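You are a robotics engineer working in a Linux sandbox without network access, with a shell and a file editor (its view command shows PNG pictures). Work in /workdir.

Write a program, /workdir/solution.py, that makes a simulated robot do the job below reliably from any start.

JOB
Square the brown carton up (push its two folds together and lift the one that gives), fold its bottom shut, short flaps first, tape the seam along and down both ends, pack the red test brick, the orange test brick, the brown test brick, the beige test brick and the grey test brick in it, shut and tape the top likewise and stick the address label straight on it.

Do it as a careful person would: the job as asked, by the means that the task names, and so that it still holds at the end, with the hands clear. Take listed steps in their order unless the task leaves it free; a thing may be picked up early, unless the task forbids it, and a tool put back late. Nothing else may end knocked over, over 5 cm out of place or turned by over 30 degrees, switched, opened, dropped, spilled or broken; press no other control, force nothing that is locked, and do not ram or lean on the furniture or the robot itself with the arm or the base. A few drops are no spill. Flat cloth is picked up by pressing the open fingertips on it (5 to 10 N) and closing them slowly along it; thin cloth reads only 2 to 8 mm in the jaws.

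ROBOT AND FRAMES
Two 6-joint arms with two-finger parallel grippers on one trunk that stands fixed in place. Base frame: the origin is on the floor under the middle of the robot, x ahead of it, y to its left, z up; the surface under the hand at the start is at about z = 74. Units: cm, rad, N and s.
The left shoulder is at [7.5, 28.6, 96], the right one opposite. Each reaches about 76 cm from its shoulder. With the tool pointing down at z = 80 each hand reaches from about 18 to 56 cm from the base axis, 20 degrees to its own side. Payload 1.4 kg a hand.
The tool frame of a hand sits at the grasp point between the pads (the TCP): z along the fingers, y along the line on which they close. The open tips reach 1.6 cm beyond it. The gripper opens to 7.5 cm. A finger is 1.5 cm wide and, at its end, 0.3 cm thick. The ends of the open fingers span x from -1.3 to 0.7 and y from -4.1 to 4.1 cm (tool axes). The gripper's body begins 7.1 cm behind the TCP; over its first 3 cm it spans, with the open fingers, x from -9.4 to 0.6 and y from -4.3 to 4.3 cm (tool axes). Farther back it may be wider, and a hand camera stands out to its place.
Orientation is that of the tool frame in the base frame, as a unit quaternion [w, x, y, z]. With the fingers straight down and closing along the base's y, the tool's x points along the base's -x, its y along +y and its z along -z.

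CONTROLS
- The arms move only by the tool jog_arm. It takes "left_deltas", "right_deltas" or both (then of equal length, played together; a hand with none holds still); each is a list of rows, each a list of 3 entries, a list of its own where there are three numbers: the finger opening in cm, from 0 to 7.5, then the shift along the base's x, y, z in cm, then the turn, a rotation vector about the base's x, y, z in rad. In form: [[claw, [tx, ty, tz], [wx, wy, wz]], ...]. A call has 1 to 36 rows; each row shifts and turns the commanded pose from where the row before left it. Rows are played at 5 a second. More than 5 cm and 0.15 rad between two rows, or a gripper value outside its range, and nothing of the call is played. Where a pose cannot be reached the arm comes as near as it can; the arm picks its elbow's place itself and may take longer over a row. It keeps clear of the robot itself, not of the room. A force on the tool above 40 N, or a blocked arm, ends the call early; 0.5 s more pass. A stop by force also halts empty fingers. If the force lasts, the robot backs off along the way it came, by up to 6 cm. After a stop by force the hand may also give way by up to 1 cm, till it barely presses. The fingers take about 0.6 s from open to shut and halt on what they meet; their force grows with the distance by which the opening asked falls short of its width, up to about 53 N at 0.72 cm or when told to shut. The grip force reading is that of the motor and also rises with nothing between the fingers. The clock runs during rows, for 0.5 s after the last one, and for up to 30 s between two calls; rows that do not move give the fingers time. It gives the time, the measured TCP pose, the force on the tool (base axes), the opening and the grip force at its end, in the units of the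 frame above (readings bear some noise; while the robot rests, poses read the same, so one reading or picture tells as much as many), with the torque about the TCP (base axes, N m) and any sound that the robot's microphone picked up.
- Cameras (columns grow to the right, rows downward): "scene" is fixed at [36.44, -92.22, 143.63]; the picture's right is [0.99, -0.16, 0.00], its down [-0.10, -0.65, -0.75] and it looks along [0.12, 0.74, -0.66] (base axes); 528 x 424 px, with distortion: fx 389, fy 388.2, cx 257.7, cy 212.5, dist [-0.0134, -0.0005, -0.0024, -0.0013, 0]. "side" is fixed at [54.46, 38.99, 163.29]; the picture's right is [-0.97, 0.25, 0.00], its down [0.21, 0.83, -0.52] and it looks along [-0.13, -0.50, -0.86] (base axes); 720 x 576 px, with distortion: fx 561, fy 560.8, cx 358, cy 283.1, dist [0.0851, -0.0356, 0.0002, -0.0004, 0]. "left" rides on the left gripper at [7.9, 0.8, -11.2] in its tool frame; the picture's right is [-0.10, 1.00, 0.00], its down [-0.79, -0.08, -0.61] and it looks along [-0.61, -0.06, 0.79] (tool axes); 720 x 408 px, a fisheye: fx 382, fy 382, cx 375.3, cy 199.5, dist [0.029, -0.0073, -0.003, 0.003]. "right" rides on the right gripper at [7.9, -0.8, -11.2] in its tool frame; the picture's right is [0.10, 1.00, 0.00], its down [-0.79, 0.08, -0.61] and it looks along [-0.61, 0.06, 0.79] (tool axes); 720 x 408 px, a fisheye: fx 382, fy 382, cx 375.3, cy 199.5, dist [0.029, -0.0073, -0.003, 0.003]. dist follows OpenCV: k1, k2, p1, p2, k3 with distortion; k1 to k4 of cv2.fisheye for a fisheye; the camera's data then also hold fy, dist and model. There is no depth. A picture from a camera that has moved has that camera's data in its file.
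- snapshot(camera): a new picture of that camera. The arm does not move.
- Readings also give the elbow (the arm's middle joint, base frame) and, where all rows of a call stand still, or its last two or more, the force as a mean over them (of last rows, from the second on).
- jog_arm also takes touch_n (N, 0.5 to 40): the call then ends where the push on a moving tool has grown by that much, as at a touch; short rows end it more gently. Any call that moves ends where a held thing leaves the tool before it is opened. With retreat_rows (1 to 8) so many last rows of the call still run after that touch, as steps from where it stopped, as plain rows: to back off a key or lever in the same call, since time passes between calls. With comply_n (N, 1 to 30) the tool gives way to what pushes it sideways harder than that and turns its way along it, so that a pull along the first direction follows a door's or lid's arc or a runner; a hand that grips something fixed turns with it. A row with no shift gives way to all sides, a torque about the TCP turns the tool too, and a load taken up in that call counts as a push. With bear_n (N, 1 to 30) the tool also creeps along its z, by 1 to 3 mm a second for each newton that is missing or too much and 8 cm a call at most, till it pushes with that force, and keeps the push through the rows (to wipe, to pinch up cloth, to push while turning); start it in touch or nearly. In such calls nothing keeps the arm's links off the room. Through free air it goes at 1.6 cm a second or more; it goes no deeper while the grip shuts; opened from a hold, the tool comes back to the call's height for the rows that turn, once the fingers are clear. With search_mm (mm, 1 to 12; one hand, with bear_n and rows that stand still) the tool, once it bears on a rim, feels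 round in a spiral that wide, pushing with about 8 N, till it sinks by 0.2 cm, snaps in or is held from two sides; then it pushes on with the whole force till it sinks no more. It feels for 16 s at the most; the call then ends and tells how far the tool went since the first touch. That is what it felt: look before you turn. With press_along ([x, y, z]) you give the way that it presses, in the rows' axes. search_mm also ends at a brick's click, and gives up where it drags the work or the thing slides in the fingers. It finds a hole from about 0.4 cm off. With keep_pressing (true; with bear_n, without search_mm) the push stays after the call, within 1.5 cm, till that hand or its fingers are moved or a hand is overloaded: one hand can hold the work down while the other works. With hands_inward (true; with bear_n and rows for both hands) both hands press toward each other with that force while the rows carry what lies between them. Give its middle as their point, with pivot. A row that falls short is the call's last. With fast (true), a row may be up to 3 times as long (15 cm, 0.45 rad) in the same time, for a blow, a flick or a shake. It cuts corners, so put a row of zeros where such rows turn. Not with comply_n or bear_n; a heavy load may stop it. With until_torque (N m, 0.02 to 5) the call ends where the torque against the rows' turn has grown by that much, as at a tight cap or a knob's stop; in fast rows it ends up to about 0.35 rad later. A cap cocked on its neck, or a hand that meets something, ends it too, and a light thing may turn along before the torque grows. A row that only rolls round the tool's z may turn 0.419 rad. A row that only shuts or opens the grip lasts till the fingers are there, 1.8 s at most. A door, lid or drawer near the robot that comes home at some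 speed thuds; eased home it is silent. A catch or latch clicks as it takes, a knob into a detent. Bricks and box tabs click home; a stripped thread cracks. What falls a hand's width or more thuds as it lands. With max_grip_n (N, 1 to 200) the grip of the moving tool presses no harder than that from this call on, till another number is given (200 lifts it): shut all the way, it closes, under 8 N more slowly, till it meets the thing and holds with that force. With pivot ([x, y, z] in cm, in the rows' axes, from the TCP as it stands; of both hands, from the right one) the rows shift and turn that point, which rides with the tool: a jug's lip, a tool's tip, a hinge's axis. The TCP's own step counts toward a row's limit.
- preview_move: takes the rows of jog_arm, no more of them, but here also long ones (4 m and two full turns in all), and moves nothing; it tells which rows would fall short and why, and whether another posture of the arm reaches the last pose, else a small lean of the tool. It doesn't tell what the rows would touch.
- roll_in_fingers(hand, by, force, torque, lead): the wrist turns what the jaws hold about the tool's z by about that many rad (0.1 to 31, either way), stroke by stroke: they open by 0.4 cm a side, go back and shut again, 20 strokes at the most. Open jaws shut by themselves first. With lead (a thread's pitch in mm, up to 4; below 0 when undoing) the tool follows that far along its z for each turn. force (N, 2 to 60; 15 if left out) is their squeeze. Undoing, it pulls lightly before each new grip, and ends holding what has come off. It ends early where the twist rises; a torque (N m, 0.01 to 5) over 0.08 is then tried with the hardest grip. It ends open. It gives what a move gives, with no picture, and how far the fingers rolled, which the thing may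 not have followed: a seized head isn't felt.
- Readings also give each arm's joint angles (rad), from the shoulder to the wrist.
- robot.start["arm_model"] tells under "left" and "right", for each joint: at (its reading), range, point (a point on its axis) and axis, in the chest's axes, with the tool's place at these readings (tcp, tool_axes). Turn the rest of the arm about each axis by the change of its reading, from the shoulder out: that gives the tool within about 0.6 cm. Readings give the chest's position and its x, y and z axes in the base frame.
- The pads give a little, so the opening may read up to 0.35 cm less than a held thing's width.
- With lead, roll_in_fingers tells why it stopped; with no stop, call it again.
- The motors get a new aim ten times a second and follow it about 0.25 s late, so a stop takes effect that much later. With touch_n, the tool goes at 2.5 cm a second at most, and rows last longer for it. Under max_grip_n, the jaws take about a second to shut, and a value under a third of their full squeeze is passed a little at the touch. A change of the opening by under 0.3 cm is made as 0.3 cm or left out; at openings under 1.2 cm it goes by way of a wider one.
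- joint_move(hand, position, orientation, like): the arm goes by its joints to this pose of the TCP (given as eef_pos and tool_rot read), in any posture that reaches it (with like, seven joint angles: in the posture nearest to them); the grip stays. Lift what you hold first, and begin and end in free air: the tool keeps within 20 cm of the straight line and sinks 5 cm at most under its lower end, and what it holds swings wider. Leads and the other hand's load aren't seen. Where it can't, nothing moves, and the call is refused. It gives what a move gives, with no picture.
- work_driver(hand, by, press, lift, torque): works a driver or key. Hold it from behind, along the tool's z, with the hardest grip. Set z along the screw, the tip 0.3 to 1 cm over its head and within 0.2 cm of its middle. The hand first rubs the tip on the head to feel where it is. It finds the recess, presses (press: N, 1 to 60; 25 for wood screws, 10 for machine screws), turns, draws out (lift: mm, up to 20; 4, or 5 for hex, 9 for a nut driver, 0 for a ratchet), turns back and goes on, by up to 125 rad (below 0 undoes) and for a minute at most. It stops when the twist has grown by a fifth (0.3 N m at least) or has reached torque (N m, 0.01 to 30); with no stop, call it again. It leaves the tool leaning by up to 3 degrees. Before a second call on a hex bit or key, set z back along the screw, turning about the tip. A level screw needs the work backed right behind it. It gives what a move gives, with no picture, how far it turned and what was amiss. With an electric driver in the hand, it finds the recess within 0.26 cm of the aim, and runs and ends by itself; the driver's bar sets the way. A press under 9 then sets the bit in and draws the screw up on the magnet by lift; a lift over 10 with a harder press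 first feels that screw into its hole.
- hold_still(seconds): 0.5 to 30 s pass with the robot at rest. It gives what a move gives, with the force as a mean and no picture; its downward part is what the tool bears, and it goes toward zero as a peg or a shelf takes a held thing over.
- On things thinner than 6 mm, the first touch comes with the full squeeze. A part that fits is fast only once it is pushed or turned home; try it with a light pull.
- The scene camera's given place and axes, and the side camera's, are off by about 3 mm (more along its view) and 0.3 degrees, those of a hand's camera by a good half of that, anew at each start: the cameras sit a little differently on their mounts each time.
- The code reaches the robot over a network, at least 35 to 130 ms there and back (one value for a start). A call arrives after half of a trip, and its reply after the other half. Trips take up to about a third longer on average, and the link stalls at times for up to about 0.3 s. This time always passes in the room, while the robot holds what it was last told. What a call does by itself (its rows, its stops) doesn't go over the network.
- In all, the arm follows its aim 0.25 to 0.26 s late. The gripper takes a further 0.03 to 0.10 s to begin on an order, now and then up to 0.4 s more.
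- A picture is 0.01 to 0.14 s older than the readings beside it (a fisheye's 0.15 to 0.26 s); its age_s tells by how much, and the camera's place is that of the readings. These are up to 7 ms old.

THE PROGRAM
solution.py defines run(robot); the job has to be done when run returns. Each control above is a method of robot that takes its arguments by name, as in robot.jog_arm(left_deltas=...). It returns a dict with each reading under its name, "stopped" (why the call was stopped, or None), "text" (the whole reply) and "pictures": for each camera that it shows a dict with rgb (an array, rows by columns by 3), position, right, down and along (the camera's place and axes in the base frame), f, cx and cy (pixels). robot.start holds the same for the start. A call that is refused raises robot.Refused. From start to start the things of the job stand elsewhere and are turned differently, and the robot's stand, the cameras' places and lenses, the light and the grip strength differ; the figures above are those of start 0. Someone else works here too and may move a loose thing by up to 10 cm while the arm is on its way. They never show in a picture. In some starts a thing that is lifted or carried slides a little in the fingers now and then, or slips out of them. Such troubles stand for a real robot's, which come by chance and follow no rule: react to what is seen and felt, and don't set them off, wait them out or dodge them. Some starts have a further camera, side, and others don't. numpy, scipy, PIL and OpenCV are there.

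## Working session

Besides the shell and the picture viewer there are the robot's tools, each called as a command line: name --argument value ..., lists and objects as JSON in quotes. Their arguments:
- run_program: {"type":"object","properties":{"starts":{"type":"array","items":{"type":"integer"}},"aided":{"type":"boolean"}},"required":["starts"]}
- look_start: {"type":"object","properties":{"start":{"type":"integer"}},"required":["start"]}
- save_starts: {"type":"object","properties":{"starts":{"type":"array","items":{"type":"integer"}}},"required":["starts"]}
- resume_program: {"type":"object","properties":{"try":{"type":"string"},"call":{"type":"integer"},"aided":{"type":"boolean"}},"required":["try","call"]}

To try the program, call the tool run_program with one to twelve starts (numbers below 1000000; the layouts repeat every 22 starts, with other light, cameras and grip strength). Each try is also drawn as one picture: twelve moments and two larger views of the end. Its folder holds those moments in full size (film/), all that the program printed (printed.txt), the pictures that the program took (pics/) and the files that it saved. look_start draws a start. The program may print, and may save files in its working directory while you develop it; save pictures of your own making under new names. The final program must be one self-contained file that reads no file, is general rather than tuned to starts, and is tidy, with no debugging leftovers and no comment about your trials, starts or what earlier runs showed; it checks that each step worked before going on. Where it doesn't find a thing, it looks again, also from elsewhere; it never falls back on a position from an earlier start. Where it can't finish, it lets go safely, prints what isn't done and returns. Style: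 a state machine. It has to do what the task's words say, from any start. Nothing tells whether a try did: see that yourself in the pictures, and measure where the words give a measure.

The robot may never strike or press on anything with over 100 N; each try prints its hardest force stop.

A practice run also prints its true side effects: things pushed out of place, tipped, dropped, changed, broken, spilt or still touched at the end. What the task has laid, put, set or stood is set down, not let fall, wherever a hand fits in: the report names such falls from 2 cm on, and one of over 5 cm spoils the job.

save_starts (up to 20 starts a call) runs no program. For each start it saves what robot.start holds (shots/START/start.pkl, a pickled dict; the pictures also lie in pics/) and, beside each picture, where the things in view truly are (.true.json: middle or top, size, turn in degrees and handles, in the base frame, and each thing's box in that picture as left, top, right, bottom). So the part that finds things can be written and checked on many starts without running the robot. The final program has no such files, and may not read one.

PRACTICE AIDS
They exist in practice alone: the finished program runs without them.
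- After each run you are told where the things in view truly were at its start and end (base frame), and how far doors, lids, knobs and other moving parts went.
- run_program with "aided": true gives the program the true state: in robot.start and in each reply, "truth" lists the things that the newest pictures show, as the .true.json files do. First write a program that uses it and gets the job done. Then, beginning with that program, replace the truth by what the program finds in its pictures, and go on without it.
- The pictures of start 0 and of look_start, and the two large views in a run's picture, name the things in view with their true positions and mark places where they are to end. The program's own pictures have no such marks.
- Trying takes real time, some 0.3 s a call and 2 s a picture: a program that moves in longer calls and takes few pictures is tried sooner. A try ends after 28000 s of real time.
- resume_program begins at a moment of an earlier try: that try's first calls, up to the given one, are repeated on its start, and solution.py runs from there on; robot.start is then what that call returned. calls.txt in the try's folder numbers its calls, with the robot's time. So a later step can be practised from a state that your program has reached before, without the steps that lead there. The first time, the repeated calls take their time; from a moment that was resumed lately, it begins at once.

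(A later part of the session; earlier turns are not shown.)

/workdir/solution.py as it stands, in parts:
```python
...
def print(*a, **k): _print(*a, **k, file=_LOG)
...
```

```bash
cd /workdir; dev/final tmp/final_try.py; dev/lint tmp/final_try.py; dev/final; python3 -m py_compile solution.py; grep -n "note\|truth" solution.py; wc -l solution.py; diff tmp/solution_R7.py solution.py
```

```text
built tmp/final_try.py 2480 lines
unused top ['run']
undefined hand top
undefined c top
undefined x top
undefined a top
undefined y top
undefined tilt top
unused methods []
attrs never read []
self attrs never set []
unused in fit {'values'}
long lines []
built /workdir/solution.py 2480 lines
2480 solution.py
321c321
<             short = re.search(r"\(row \d+: (.*?); short by ([\d.]+) cm", text)
---
>             short = re.search(r"\(row \d+: .*?; short by ([\d.]+) cm", text)
333c333
<             elif "out of reach" in text and (not short or "meet" in short[1] or float(short[2]) > 1):
---
>             elif "out of reach" in text and (not short or float(short[1]) > 1):
1883c1883
<         back = 1.5 if ARMS["left"].margin(self.hold(1.5, 0)) > 15 else 3
---
>         back = 2.4 if ARMS["left"].margin(self.hold(2.4, 0)) > 18 else 3
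1895c1895
<         self.roll((4, 1.37, 60, (0.5, -8)), (9, 1.37, 48, (0.4, -7)), (11.4, 1.37, 42, (0.3, -6)), speed=0.6)
---
>         self.roll((4, 1.37, 60, (0.5, -8)), (9, 1.37, 51, (0.4, -7)), (11.4, 1.37, 47, (0.3, -6)), speed=0.6)
1898,1901c1898,1902
<         """Rolls down the left wall. Only the weight of the left hand holds the carton, so the push starts light."""
<         roll, heard = self.roll, self.rig.heard
<         roll((11.4, 1.8, 42), (END + 1.2, 1.6, 40), speed=0.8)
<         self.sight_gun(END + 1.2, 1.6, 40)
---
>         """Passes the edge with the handle raised clear of the left forearm, and rolls down the left wall. Only the weight of
>         the left hand holds the carton, so the push starts light."""
>         roll, heard, slope = self.roll, self.rig.heard, 47 + 2 * min(self.tries, 3)
>         roll((11.4, 1.8, slope), (END + 1.2, 1.6, slope), speed=0.8)
>         self.sight_gun(END + 1.2, 1.6, slope)
1904,1905c1905,1906
<             roll((END + 0.7, -1.5, 40), speed=1)
<             roll((END, -1.5, 40), (END, -1.5, 40, (-2.5, 0)), (END, -1.7, 40, (-force, -0.3)),
---
>             roll((END + 0.5, -1.5, 43), speed=1)
>             roll((END, -1.5, 43), (END, -1.5, 42, (-2.5, 0)), (END, -1.7, 40, (-force, -0.3)),
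1928c1929
<         """Takes the roller off the carton, so that it does not shove it once the left hand lets go."""
---
>         """Takes the gun away while the left hand still holds the carton, which the uncut tape would else pull over."""
1931c1932,1936
<         self.rig.move(right=[self.with_gun(gun), self.with_gun(gun.shifted(out))], speed=1.5)
---
>         clear = gun.shifted(out).turned(turn(self.box.R[:, 0], 12 if along > 8 else 0))
>         self.hang_gun()
>         self.rig.move(right=[self.with_gun(gun), self.with_gun(clear)], speed=1.5)
>         with suppress(Setback):
>             self.stow_gun()
```

```bash
cd /workdir; ls -d runs/088_*; grep -E "^[a-z_]+:|== END|tape seen|rips|stopped|meet|roll \[1[34]" runs/088_*/log.txt | cut -c1-220 | head -100
```

```text
runs/088_start314
runs/088_start319
runs/088_start321
runs/088_start368
runs/088_start314/log.txt:#135 t291 jog l p[ 42.  -21.   94.5] F[ 0. -0. -1.] w0.00 stops so far: 1 // stopped in row 3 (left hand): the arm was blocked (hand on something outside); the commanded pose is now the measured
runs/088_start314/log.txt:   #275 roll [-15.6  -5.8 107. ] -> [  0.  -15.7  -5.5] rips 0 true [  0.5 -16.3  -5.3] h 105 axis [0.01 0.01] F [ 0. -2. -0.] box [-0.3 -0.1] 1 left [-0.2 10.9 -1.3]
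runs/088_start314/log.txt:   #276 roll [-13.6  -5.8 107. ] -> [ -0.3 -12.9  -5.9] rips 0 true [  0.1 -14.4  -5.8] h 105 axis [0.   0.01] F [-1. -6. -4.] box [-0.3 -0.1] 1 left [-0.3 10.7 -1.2]
runs/088_start314/log.txt:   #277 roll [-13.6  -2.5 107. ] -> [ -0.2 -13.1  -2.7] rips 1 true [  0.1 -14.5  -2.7] h 105 axis [0.   0.01] F [-0. -4. -9.] box [-0.3 -0.2] 1 left [-0.3 10.7 -1.2]
runs/088_start314/log.txt:   #278 roll [-13.6  -0.4 107. ] -> [ -0.  -12.5   0.6] rips 2 true [  0.3 -13.8   0.7] h 105 axis [-0.02 -0.01] F [-2. -1. -4.] box [-0.3 -0.2] 1 left [-0.3 10.7 -1.2]
runs/088_start314/log.txt:#279 t642 jog l p[ 38.9 -16.5  91. ] F[ 2. -1.  7.] w5.53 | r p[ 54.4 -43.8 111.6] F[ 7. -7.  2.] w2.18 stops so far: 2 // stopped in row 10 (left hand): the arm was blocked (hand on something o
runs/088_start314/log.txt:   #279 roll [-13.6  -0.4 105. ] -> [  0.  -11.2   1.1] rips 2 true [  0.5 -11.4   1.3] h 107 axis [-0.01 -0.01] F [ 3. -9.  2.] box [-0.3 -0.5] 1 left [-0.3 10.6 -0.6]
runs/088_start314/log.txt:  tape: the taping was stopped
runs/088_start314/log.txt:== END seek_carton #288
runs/088_start319/log.txt:   #179 roll [-15.6  -5.8 107. ] -> [  0.4 -15.7  -4.7] rips 0 true [  0.8 -16.1  -4.6] h 104 axis [ 0.02 -0.01] F [ 0. -1. -1.] box [-1.  -0.2] 1 left [ 0.1 10.9 -1.3]
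runs/088_start319/log.txt:   #180 roll [-13.6  -5.8 107. ] -> [  0.3 -12.7  -4.5] rips 1 true [  0.4 -14.2  -4.8] h 104 axis [ 0.01 -0.01] F [-1. -4. -4.] box [-1.  -0.2] 1 left [ 0.2 10.8 -1.3]
runs/088_start319/log.txt:   #181 roll [-13.6  -2.5 107. ] -> [  0.1 -13.   -1. ] rips 3 true [  0.3 -14.3  -1.3] h 103 axis [-0.   -0.01] F [-2. -2. -8.] box [-1.  -0.6] 1 left [ 0.1 10.9 -1.3]
runs/088_start319/log.txt:   #182 roll [-13.6  -0.6 107. ] -> [-1.  -3.4  4. ] rips 4 true [-0.6 -3.9  3.8] h 120 axis [-0.09  0.01] F [-1. -0. -3.] box [-1.  -0.6] 1 left [ 0.1 10.8 -1.3]
runs/088_start319/log.txt:   #183 roll [-13.6  -0.6 105. ] -> [  0.3 -12.5   1.2] rips 4 true [  0.8 -12.4   1.4] h 104 axis [-0.   -0.02] F [ 4. -9.  1.] box [-0.9 -0.7] 1 left [ 0.2 11.  -1.3]
runs/088_start319/log.txt:   #184 roll [-11.1   2.6  86. ] -> [  0.5 -11.4   4.4] rips 4 true [  0.7 -11.4   4.7] h 83 axis [ 0.02 -0.01] F [ 3. -6.  1.] box [-1.  -0.6] 1 left [ 0.2 10.9 -1.2]
runs/088_start319/log.txt:   #186 roll [-11.1   1.4  86. ] -> [ -0.1 -10.9   1.2] rips 4 true [  0.4 -10.9   1.5] h 84 axis [0.02 0.  ] F [-1.  2. -0.] box [-1.  -0.7] 1 left [ 0.3 11.  -1.2]
runs/088_start319/log.txt:   #187 roll [-2.   1.4 78. ] -> [-0.  -2.3  1. ] rips 7 true [ 0.4 -2.3  1.6] h 76 axis [ 0.03 -0.  ] F [ 2. -4.  6.] box [-0.9 -0.7] 1 left [ 0.2 11.  -1.2]
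runs/088_start319/log.txt:   #193 roll [-2.5  2.8 78. ] -> [ 0.3 -2.7  2.6] rips 8 true [ 0.5 -2.5  3. ] h 76 axis [ 0.03 -0.01] F [-3.  5. -9.] box [-0.9 -0.6] 1 left [6.6 8.1 1. ]
runs/088_start319/log.txt:   #197 roll [-3.5  1.4 78. ] -> [ 0.4 -3.8  1.3] rips 9 true [ 0.8 -4.1  1.6] h 76 axis [ 0.01 -0.01] F [-0.  2.  8.] box [-0.7 -0.3] 0 left [6.7 8.1 1. ]
runs/088_start319/log.txt:   #199 roll [11.4  1.4 47. ] -> [-0.2 10.5  1.4] rips 16 true [-0.1  9.9  1.7] h 43 axis [ 0.05 -0.01] F [-2. -4.  2.] box [-0.7 -0.3] 0 left [6.7 8.1 1.1]
runs/088_start319/log.txt:   #200 roll [14.7  1.6 47. ] -> [-0.  15.3  0.3] rips 16 true [ 0.2 14.8  0.5] h 46 axis [ 0.02 -0.  ] F [-3. -4. -7.] box [-0.7 -0.3] 0 left [6.7 8.1 1.1]
runs/088_start319/log.txt:== END shut_flaps #218
runs/088_start321/log.txt:   #191 roll [-15.6  -5.8 107. ] -> [ -0.2 -16.   -6.2] rips 0 true [ -0.1 -17.2  -6.5] h 105 axis [0.   0.01] F [-0. -0. -1.] box [-0.5 -0.5] -0 left [ 0.2 11.1 -1.7]
runs/088_start321/log.txt:   #192 roll [-13.6  -5.8 107. ] -> [ -0.4 -12.4  -6.3] rips 0 true [ -0.6 -14.3  -6.7] h 107 axis [-0.03  0.02] F [ 0. -7. -3.] box [-0.5 -0.5] -0 left [ 0.2 11.  -1.7]
runs/088_start321/log.txt:   #193 roll [-13.6  -2.5 107. ] -> [ -0.5 -12.8  -3.5] rips 1 true [ -0.8 -14.2  -4.1] h 106 axis [-0.03  0.03] F [-0. -5. -9.] box [-0.5 -1.2] -0 left [ 0.1 11.  -1.6]
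runs/088_start321/log.txt:   #194 roll [-13.6   0.4 107. ] -> [ -0.5 -12.8  -0.3] rips 2 true [ -0.6 -14.5  -0.8] h 105 axis [-0.02  0.02] F [-4.  2. -8.] box [-0.5 -1.2] -0 left [ 0.1 11.  -1.6]
runs/088_start321/log.txt:   #195 roll [-13.6   0.4 105. ] -> [ -0.4 -13.8  -0.4] rips 2 true [ -0.4 -14.6  -0.7] h 104 axis [0.01 0.01] F [  2. -10.  -0.] box [-0.5 -1.2] -0 left [ 0.1 11.1 -1.5]
runs/088_start321/log.txt:   #196 roll [-11.1   2.6  86. ] -> [  0.2 -11.6   2.3] rips 2 true [  0.1 -12.    2.3] h 85 axis [0.01 0.01] F [ 3. -6.  1.] box [-0.5 -1.2] -0 left [ 0.  11.1 -1.5]
runs/088_start321/log.txt:   #198 roll [-11.1   1.4  86. ] -> [  0.  -11.    1.2] rips 3 true [ -0.2 -11.5   1.5] h 83 axis [0.   0.02] F [-0. -0.  3.] box [-0.4 -1.2] -0 left [ 0.1 11.1 -1.5]
runs/088_start321/log.txt:   #199 roll [-2.   1.4 78. ] -> [-0.1 -2.   1.2] rips 5 true [ 0.1 -2.7  1.5] h 75 axis [0.01 0.01] F [ 2. -5.  7.] box [-0.4 -1.2] -0 left [ 0.  11.1 -1.5]
runs/088_start321/log.txt:   #204 roll [-2.5  2.8 78. ] -> [ 0.1 -2.6  2.6] rips 5 true [ 0.3 -2.8  2.8] h 75 axis [0.01 0.  ] F [ -4.   4. -11.] box [-0.4 -1.2] -0 left [5.9 9.2 0.8]
runs/088_start321/log.txt:   #208 roll [-3.5  1.4 78. ] -> [ 0.  -3.3  1. ] rips 5 true [ 0.3 -4.1  1.5] h 77 axis [-0. -0.] F [-2.  1.  4.] box [-0.6 -0.7] -1 left [5.9 9.2 0.7]
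runs/088_start321/log.txt:   #210 roll [11.4  1.4 47. ] -> [-0.5 11.5  0.8] rips 12 true [ 0.2 10.2  1.6] h 45 axis [0.04 0.  ] F [-2. -3.  1.] box [-0.9 -0.3] -1 left [5.8 9.3 0.6]
runs/088_start321/log.txt:   #211 roll [14.7  1.6 47. ] -> [-0.6 15.5  0.3] rips 12 true [ 0.5 14.5  0.9] h 46 axis [0.01 0.01] F [-2. -5. -8.] box [-1.  -0.4] -1 left [5.8 9.3 0.6]
runs/088_start321/log.txt:   #216 roll [14.  -1.5 43. ] -> [ 0.2 14.5 -1.3] rips 0 true [-0.  13.5 -0.8] h 42 axis [0.01 0.01] F [ 1.  0. -1.] box [-0.6 -0.5] -1 left [5.8 9.3 0.6]
runs/088_start321/log.txt:   #217 roll [13.6 -1.7 40. ] -> [-0.4 13.3 -1.7] rips 1 true [-0.5 13.1 -1.2] h 39 axis [0.03 0.01] F [-1.  4. -1.] box [-0.2 -0.7] 0 left [5.9 9.4 0.7]
runs/088_start321/log.txt:   #218 roll [13.6 -5.8 40. ] -> [-0.6 13.  -5.5] rips 3 true [-0.5 13.2 -4.9] h 38 axis [0.04 0.01] F [ 0.  4. -0.] box [-0.3 -1.1] 0 left [6.  9.5 0.7]
runs/088_start321/log.txt:   #219 roll [13.6 -5.8 50. ] -> [ 0.1 13.3 -5.3] rips 3 true [ 0.  13.1 -4.8] h 49 axis [ 0.03 -0.01] F [ 2.  5. -7.] box [-0.3 -1. ] 0 left [6.  9.5 0.7]
runs/088_start321/log.txt:   #220 roll [14.2 -5.8 45. ] -> [-0.  14.5 -5.9] rips 3 true [-0.3 14.3 -5.5] h 44 axis [0.02 0.01] F [-3. -4. -5.] box [-0.2 -1.1] 0 left [5.8 9.4 1. ]
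runs/088_start321/log.txt:   #223 roll [19.5 -4.8 70. ] -> [ 0.6 20.1 -4.3] rips 3 true [-0.1 19.8 -4.2] h 70 axis [0.02 0.01] F [-3. -3. -8.] box [-0.1 -1.3] 0 left [25.8 40.7  6.5]
runs/088_start321/log.txt:   #224 roll [19.5  9.  65. ] -> [ 0.2 19.9  9.1] rips 3 true [-0.1 19.9  9.3] h 65 axis [0.01 0.  ] F [ -3.  -4. -10.] box [-0.1 -1.3] 0 left [25.8 40.7  6.5]
runs/088_start321/log.txt:   TRUE #224 rips Counter({'rip': 3, 'snap': 1}) kbf 90; fbf 90; lbf 92; lw 88; carton [36.0, -31.9, 87.6] yaw -59.0 tilt 90; pe gun [32.4, -9.0, 116.7] yaw -60.0 tilt 91
runs/088_start321/log.txt:   TRUE #241 tape seen [0.45 0.44 0.43 0.82 0.79 0.78] [0.75 0.73 0.75 0.74 0.75 0.75 0.76 0.76 0.77 0.77 0.79] kbf 90; fbf 90; lbf 92; lw 88; rbf 91; carton [36.0, -31.9, 87.6] yaw -59.0 tilt 9
runs/088_start321/log.txt:== END lay_over #241
runs/088_start368/log.txt:   #206 roll [-15.6  -5.8 107. ] -> [ -0.2 -15.5  -6.7] rips 0 true [  0.  -15.9  -6.6] h 106 axis [ 0.02 -0.  ] F [-1. -1. -1.] box [-0.5  0.4] 1 left [-0.  10.4 -1.3]
runs/088_start368/log.txt:   #207 roll [-13.6  -5.8 107. ] -> [ -0.5 -12.9  -6.6] rips 0 true [ -0.5 -14.4  -7. ] h 105 axis [-0.01 -0.  ] F [-1.  1. -5.] box [-0.5  0.4] 1 left [ 0.  10.4 -1.4]
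runs/088_start368/log.txt:   #208 roll [-13.6  -2.5 107. ] -> [ -0.5 -13.   -3.8] rips 1 true [ -0.6 -14.4  -4.3] h 105 axis [-0.01  0.  ] F [-1. -2. -8.] box [-0.5  0.2] 1 left [ 0.  10.4 -1.4]
runs/088_start368/log.txt:   #209 roll [-13.6   0.6 107. ] -> [ -0.5 -13.1  -0.9] rips 3 true [ -0.8 -14.5  -1.2] h 104 axis [-0.02  0.01] F [-3.  3. -9.] box [-0.5  0.2] 1 left [ 0.  10.4 -1.4]
runs/088_start368/log.txt:   #210 roll [-13.6   0.6 105. ] -> [ -0.4 -13.8  -0.7] rips 3 true [ -0.2 -14.4  -0.7] h 103 axis [ 0.02 -0.02] F [ 0. -5. -3.] box [-0.5  0.2] 1 left [-0.1 10.4 -1.3]
runs/088_start368/log.txt:   #211 roll [-11.1   2.6  86. ] -> [  0.1 -10.9   1.8] rips 3 true [  0.2 -11.4   2.1] h 85 axis [ 0.02 -0.03] F [ 2. -8.  1.] box [-0.5  0.2] 1 left [-0.1 10.5 -1.4]
runs/088_start368/log.txt:   #214 roll [-11.1   1.4  86. ] -> [ -0.5 -10.6   1.2] rips 4 true [ -0.4 -11.    1.5] h 85 axis [ 0.01 -0.01] F [-1.  3. -1.] box [-0.5  0.2] 1 left [-0.1 10.5 -1.4]
runs/088_start368/log.txt:   #215 roll [-2.   1.4 78. ] -> [-0.4 -1.3  1.1] rips 7 true [-0.2 -1.8  1.5] h 77 axis [-0.01 -0.02] F [ 1. -5.  5.] box [-0.5  0.2] 1 left [-0.1 10.5 -1.2]
runs/088_start368/log.txt:   #220 roll [-2.5  2.8 78. ] -> [ 0.5 -2.5  3.7] rips 7 true [ 0.7 -2.6  4. ] h 76 axis [-0.   -0.05] F [-1.  4. -7.] box [-0.5  0.2] 1 left [6.  7.5 0.9]
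runs/088_start368/log.txt:   #225 roll [-3.5  1.4 78. ] -> [ 0.3 -3.8  1.4] rips 9 true [ 0.3 -4.5  1.5] h 76 axis [0.02 0.01] F [ 0. -0.  8.] box [-0.5  0.5] 1 left [6.  7.5 0.9]
runs/088_start368/log.txt:   #227 roll [11.4  1.4 47. ] -> [-0.5 10.9  1.4] rips 15 true [-0.8  9.8  1.7] h 44 axis [0.06 0.02] F [-0. -3.  5.] box [-0.5  0.5] 1 left [6.  7.5 0.9]
runs/088_start368/log.txt:   #228 roll [14.7  1.6 47. ] -> [-0.1 15.8  0.3] rips 15 true [-0.1 14.8  0.4] h 47 axis [0.04 0.01] F [-3. -4. -7.] box [-0.5  0.5] 1 left [6.  7.5 0.9]
runs/088_start368/log.txt:   #234 roll [14.  -1.5 43. ] -> [ 0.1 14.  -1. ] rips 0 true [ 0.4 13.6 -1.1] h 42 axis [ 0.02 -0.01] F [-1. -2. -2.] box [-0.4  0.5] 1 left [6.  7.5 0.9]
runs/088_start368/log.txt:   #235 roll [13.6 -1.7 40. ] -> [-0.3 12.9 -0.9] rips 1 true [ 0.2 13.  -1.3] h 39 axis [ 0.03 -0.02] F [-0.  3. -1.] box [-0.4  0.5] 1 left [6.  7.6 0.9]
runs/088_start368/log.txt:   #236 roll [13.6 -5.8 40. ] -> [-0.1 13.1 -4.9] rips 3 true [ 0.4 13.1 -5.4] h 40 axis [ 0.03 -0.03] F [-2.  5. -2.] box [-0.4  0.6] 1 left [6.  7.6 0.9]
runs/088_start368/log.txt:   #237 roll [13.6 -5.8 50. ] -> [ 0.3 13.3 -4.8] rips 3 true [ 1.  13.1 -5. ] h 50 axis [ 0.01 -0.04] F [ 1.  6. -7.] box [-0.5  0.5] 1 left [6.1 7.7 0.9]
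runs/088_start368/log.txt:   #238 roll [14.2 -5.8 45. ] -> [ 0.3 14.2 -5.1] rips 3 true [ 0.8 13.7 -5.3] h 44 axis [ 0.01 -0.02] F [-2. -2. -2.] box [-0.5  0.5] 1 left [6.1 7.5 1.2]
runs/088_start368/log.txt:   #241 roll [19.5 -4.8 70. ] -> [ 0.6 19.4 -3.6] rips 3 true [ 1.  18.9 -3.7] h 69 axis [ 0.01 -0.04] F [-2. -2. -8.] box [-0.5  0.5] 1 left [29.1 37.7  6.6]
runs/088_start368/log.txt:   #242 roll [19.5  9.  65. ] -> [ 0.4 19.4  9.6] rips 3 true [ 0.6 19.   9.5] h 63 axis [ 0.01 -0.02] F [-2. -3. -9.] box [-0.5  0.5] 1 left [29.1 37.7  6.7]
runs/088_start368/log.txt:   TRUE #242 rips Counter({'rip': 3, 'snap': 1}) kbf 90; fbf 90; lbf 93; lw 88; rbf 90; carton [34.6, -31.7, 87.6] yaw -56.0 tilt 90; pe gun [30.4, -9.3, 116.9] yaw -54.0 tilt 91
runs/088_start368/log.txt:   TRUE #259 tape seen [0.16 0.14 0.19 0.82 0.8  0.82] [0.64 0.67 0.66 0.68 0.71 0.73 0.74 0.75 0.75 0.76 0.76] kbf 90; fbf 90; lbf 93; lw 88; rbf 90; carton [34.6, -31.7, 87.6] yaw -56.0 tilt 9
runs/088_start368/log.txt:== END lay_over #259
```

```bash
cd /workdir; sed -n '/#279 t642/,$p' runs/088_start314/log.txt | cut -c1-260 | head -40; echo ------; sed -n '/#200 roll/,$p' runs/088_start319/log.txt | cut -c1-240 | head -50; echo ------; sed -n 1870,1945p solution.py
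```

```text
#279 t642 jog l p[ 38.9 -16.5  91. ] F[ 2. -1.  7.] w5.53 | r p[ 54.4 -43.8 111.6] F[ 7. -7.  2.] w2.18 stops so far: 2 // stopped in row 10 (left hand): the arm was blocked (hand on something outside); the commanded pose is now the measured one
   #279 roll [-13.6  -0.4 105. ] -> [  0.  -11.2   1.1] rips 2 true [  0.5 -11.4   1.3] h 107 axis [-0.01 -0.01] F [ 3. -9.  2.] box [-0.3 -0.5] 1 left [-0.3 10.6 -0.6]
#280 t644 jog r p[ 54.6 -44.3 113.8] F[-6.  6. -9.] w2.18 stops so far: 2
#281 t649 jog r p[ 49.9 -59.3  95.2] F[ 4. -4. -2.] w2.18 stops so far: 2
#282 t653 jog r p[ 38.2 -68.1  78.5] F[ 1.  0. -3.] w2.18 heard: snap // stops so far: 2
#283 t654 jog r p[ 37.2 -66.6  79.6] F[ 4. -6. -5.] w2.18 stops so far: 2
#284 t655 jog r p[ 37.7 -66.9  81. ] F[ 1. -2. -7.] w2.18 stops so far: 2
#285 t658 jog r p[ 37.5 -67.1  77.9] F[ 0. -3.  2.] w2.18 stops so far: 2
#286 t659 jog r p[ 37.5 -67.   77.8] F[-0. -1.  1.] w5.98 stops so far: 2
#287 t661 jog r p[ 37.5 -66.8  84.7] F[-1.  2. -3.] w5.98 stops so far: 2
   look [(288, 'right')] gun_shape True 57/64 [ 42.8 -59.7  34. ] moved [-0.4 -0.   2.9]
  tape: the taping was stopped
== END seek_carton #288
------
   #200 roll [14.7  1.6 47. ] -> [-0.  15.3  0.3] rips 16 true [ 0.2 14.8  0.5] h 46 axis [ 0.02 -0.  ] F [-3. -4. -7.] box [-0.7 -0.3] 0 left [6.7 8.1 1.1]
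#201 t470 jog r p[ 32.7  -4.3 110.3] F[-1.  1. -7.] w2.18 heard: snap
   look [(209, 'right')] gun_shape True 54/64 [ 43.2 -60.7  32. ] moved [ 0.5 -0.1  1.7]
  tape: forced
== seek_carton t492 from #209 real 812 cpu 58
492 s: seek_carton
   look [(215, 'scene'), (216, 'left'), (217, 'right')] (False,) True 363/418 [ 45.  -26.1  29.7  89.4  91.6  84.1  91.6  83.1] moved [ 0.4  0.4 -0.1]
== tape t506 from #217 real 833 cpu 60
506 s: tape
   TRUE after abort kbf 90; fbf 90; lbf 92; lw 88; rbf 90; carton [37.1, -31.1, 87.6] yaw -60.0 tilt 90; pe gun [40.7, -63.8, 76.9] yaw 32.0 tilt 0
== END shut_flaps #218
------
    def hold(self, back, height, push=0.0):
        """The left fingertips over the far flap, beside the gun's path; back takes them towards the corner."""
        return self.at("left", heading(-131, 12) @ turn(Z, -50), (5 + back / 5, 5.5 + back, height + 0.9), (0, 0, -push))

    def tape_first_third(self):
        """Tapes so much of the top that the flaps stay shut, and moves the left hand out of the gun's way."""
        rig, roll = self.rig, self.roll
        roll((-END - 0.3, 3.2, 98), (-11.1, 3.2, 88), (-11.1, 2.6, 86), speed=0.8)
        rig.settle(right=self.gun_at(-11.1, 2.6, 86) * self.gun_grip)
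        roll((-11.1, 1.37, 86), (-11.1, 1.37, 86, (0, -3)))
        if self.roller_place()[2] < 0.4:
            raise Setback("the roller missed the top", "seek_carton")
        roll((-11.1, 1.37, 86, (0, -8)), (-2, 1.37, 78, (0.5, -8)), speed=0.6)
        back = 2.4 if ARMS["left"].margin(self.hold(2.4, 0)) > 18 else 3
        rig.move(left=[self.at_corner(0, 0), self.at_corner(1.5, 1.5), self.at_corner(2, 6)], claws={"left": CORNER + 0.8}, speed=1.5, rest=0)
        rig.move(left=[self.hold(5, 5), self.hold(back, 2.5)], claws={"left": 0}, speed=1.5, rest=2)
        rig.settle(left=self.hold(back, 2.5))
        rig.move(left=self.hold(back, 0, 3), speed=0.8, rest=2)
        self.bear_down(self.hold(back, 0), 0, 0, -20)

    def tape_top(self):
        """Lifts the roller, sets it on the seam afresh and rolls on to the left edge."""
        self.roll((-2, 1.37, 78), (-2.5, 2.8, 78), speed=1)
        self.sight_gun(-2.5, 2.8, 78)
        self.roll((-3.5, 2.6, 78), (-3.5, 1.37, 78), (-3.5, 1.37, 78, (0, -8)), speed=0.8)
        self.roll((4, 1.37, 60, (0.5, -8)), (9, 1.37, 51, (0.4, -7)), (11.4, 1.37, 47, (0.3, -6)), speed=0.6)

    def tape_left_end(self):
        """Passes the edge with the handle raised clear of the left forearm, and rolls down the left wall. Only the weight of
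        the left hand holds the carton, so the push starts light."""
        roll, heard, slope = self.roll, self.rig.heard, 47 + 2 * min(self.tries, 3)
        roll((11.4, 1.8, slope), (END + 1.2, 1.6, slope), speed=0.8)
        self.sight_gun(END + 1.2, 1.6, slope)
        heard.clear()
        for force in (5.5, 7):
            roll((END + 0.5, -1.5, 43), speed=1)
            roll((END, -1.5, 43), (END, -1.5, 42, (-2.5, 0)), (END, -1.7, 40, (-force, -0.3)),
                 left=[self.bearing((0, push, -20)) for push in (0, 2, 5)])
            self.give_way(1)
            roll((END, -TAIL, 40, (-force, -0.3)), speed=0.4)
            self.give_way(1)
            if heard["rip"] >= 2:
                return
            roll((END + 0.7, -TAIL, 40), left=self.bearing((0, 0, -20)), speed=1)

    def cut_tape(self):
        """Tilts the blade into the tape, lets the carton go and draws the gun away."""
        rig, roll = self.rig, self.roll
        for slope in (50, 58):
            if not rig.heard["snap"]:
                roll((END, -TAIL, slope, (-3, 0)), speed=1)
        roll((END + 0.7, -TAIL, 45), left=self.bearing((0, 0, -6)), speed=1)
        rig.move(left=[self.rest, self.rest.shifted(3 * Z)], speed=1)
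        rig.move(left=[self.hold(6, 6), self.at("left", heading(-110, 20), (14, 26, 12)), Pose((44, 22, 100), heading(-70, 25))])
        self.holding = False
        roll((END + 1.5, -TAIL, 62), (END + 6, -TAIL + 1, 70), speed=0.8)
        roll((END + 6, 9, 65), speed=1.5)

    def draw_gun_back(self):
        """Takes the gun away while the left hand still holds the carton, which the uncut tape would else pull over."""
        (_, along, height), gun = self.roller_place(), self.rig.pose("right") * self.gun_grip.inv()
        out = self.box.R @ (4 * Z if height > 0.3 else 4 * np.sign(along) * Y)
        clear = gun.shifted(out).turned(turn(self.box.R[:, 0], 12 if along > 8 else 0))
        self.hang_gun()
        self.rig.move(right=[self.with_gun(gun), self.with_gun(clear)], speed=1.5)
        with suppress(Setback):
            self.stow_gun()

    def tape(self):
        if not self.holding:
            return "shut_flaps"
        self.fetch_gun()
        self.rig.heard.clear()
        try:
            self.tape_right_end()
            self.tape_first_third()
```

```bash
cd /workdir; sed -n 1,40p solution.py; grep -nE "open\(|pickle|imread|imwrite|savefig|np\.load|\.save\(|start [0-9]|run [0-9]|trial|DEBUG|debug" solution.py; grep -n "def hang_gun" -A14 solution.py; grep -n "def stow_gun" -A22 solution.py; grep -n "^import\|^from" solution.py; python3 -c "
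import importlib.util
s=importlib.util.spec_from_file_location('s','solution.py'); m=importlib.util.module_from_spec(s); s.loader.exec_module(m); print('import ok', callable(m.run))"
```

```text
"""Sets a flat carton up, tapes its bottom, packs five bricks in it, tapes its top and sticks the label on.

Job, at the end, is the state machine. Its states are methods of the classes before it, in the order of the work. Each
finds its things afresh in pictures, checks its outcome by pictures or readings, and raises a Setback if that is amiss.
The arms are soft, so a force is exerted by commanding a pose beyond the contact (Arm.lean). Lengths are in cm, angles in
degrees and forces in N.
"""
import itertools
import math
import re
from collections import Counter
from contextlib import suppress
from functools import lru_cache, partial

import cv2
import numpy as np
from scipy.optimize import least_squares
from scipy.spatial.transform import Rotation

X, Y, Z = np.eye(3)
HANDS = ("left", "right")
OPEN = 7.5
TABLE = 74.0
TIP = np.array([0, 0, 1.6])


def vec(*v):
    return np.array(v, float)


def unit(v):
    v = np.asarray(v, float)
    return v / np.linalg.norm(v)


def from_rotvec(v):
    return cv2.Rodrigues(np.array(v, float))[0]


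def rotvec(R):
1150:    def hang_gun(self, weight=GUN_WEIGHT):
1151-        self.rig.hanging["right"] = weight, self.gun_grip.inv()(BALANCE)
1152-
1153-    def let_gun_go(self):
1154-        self.hang_gun(0)
1155-        self.rig.grip("right", 6)
1156-        self.gun_grip, self.loads["right"] = None, []
1157-
1158-    def reach(self, grip, *places):
1159-        """The least margin of the arm's joints for a grip on the gun lying at these places."""
1160-        return ARMS["right"].margin(*((gun_lying(*place) * grip).shifted(rise * Z) for place in places for rise in (0, 7)))
1161-
1162-    def take_gun(self, grip, rise=3.0):
1163-        rig = self.rig
1164-
1953:    def stow_gun(self):
1954-        """Lays the gun down again where it was taken from."""
1955-        if self.gun_grip:
1956-            self.lay_gun(self.gun.numbers)
1957-
1958-    def tape_seen(self, shots, along, height, normal):
1959-        """How much more orange the seam's line is at a place than the card on both sides of it, in the best picture of it."""
1960-        points = self.box(np.array([[(v, along, height) for v in row] for row in ((-1.2, -0.4, 0.4, 1.2), (-6, -4.5, 4.5, 6))]))
1961-        steps = []
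1962-        for shot in shots:
1963-            pixels = shot.project(points)
1964-            if unit(shot.pose.p - points[0, 1]) @ self.box.R @ normal > 0.2 and shot.sample(shot.free, pixels).min() > 0.99:
1965-                warmth = shot.sample(shot.features, pixels)[..., 1:].sum(-1)
1966-                steps.append(np.median(warmth[0]) - np.median(warmth[1]))
1967-        return max(steps, default=np.inf)
1968-
1969-    def check_tape(self):
1970-        """Looks whether the tape runs along the whole seam and down both ends."""
1971-        self.carton.numbers[4:] = 90
1972-        self.travel("right", VIEW_END, OPEN)
1973-        self.rig.wait(0.5)
1974-        shots = self.eyes.shoot("right")
1975-        shots += self.inspect()
8:import itertools
9:import math
10:import re
11:from collections import Counter
12:from contextlib import suppress
13:from functools import lru_cache, partial
15:import cv2
16:import numpy as np
17:from scipy.optimize import least_squares
18:from scipy.spatial.transform import Rotation
import ok True
```

View /workdir/tmp/vok.png

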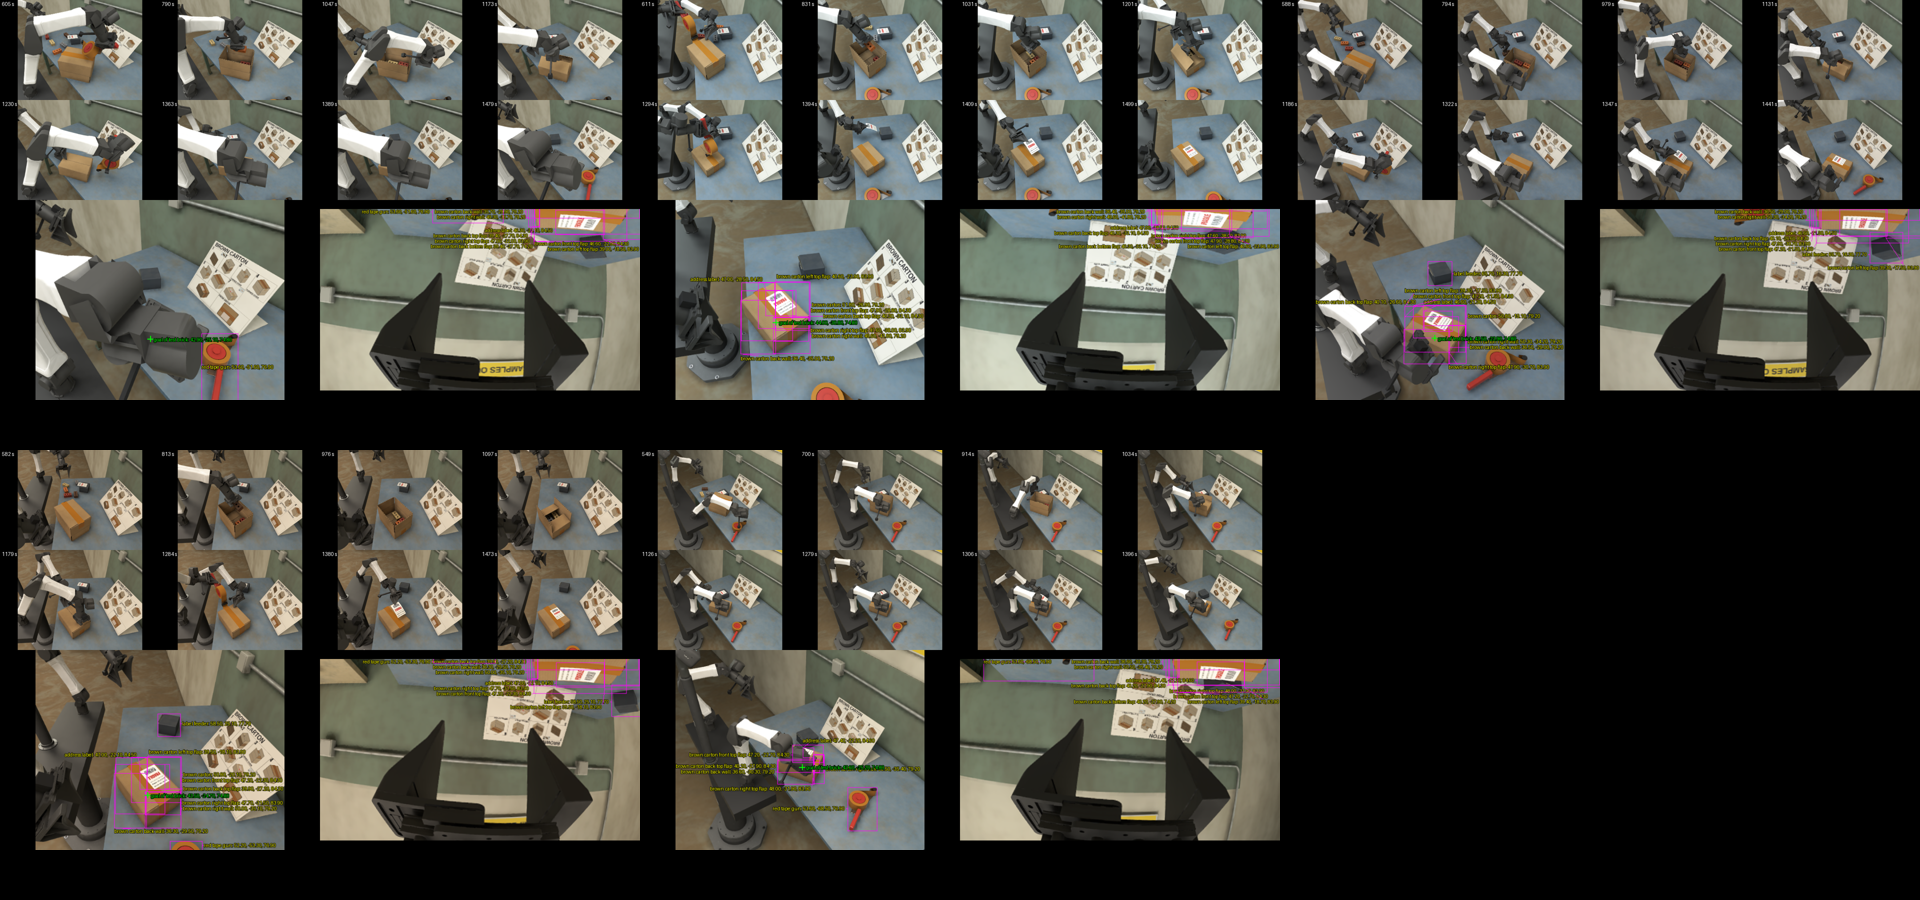

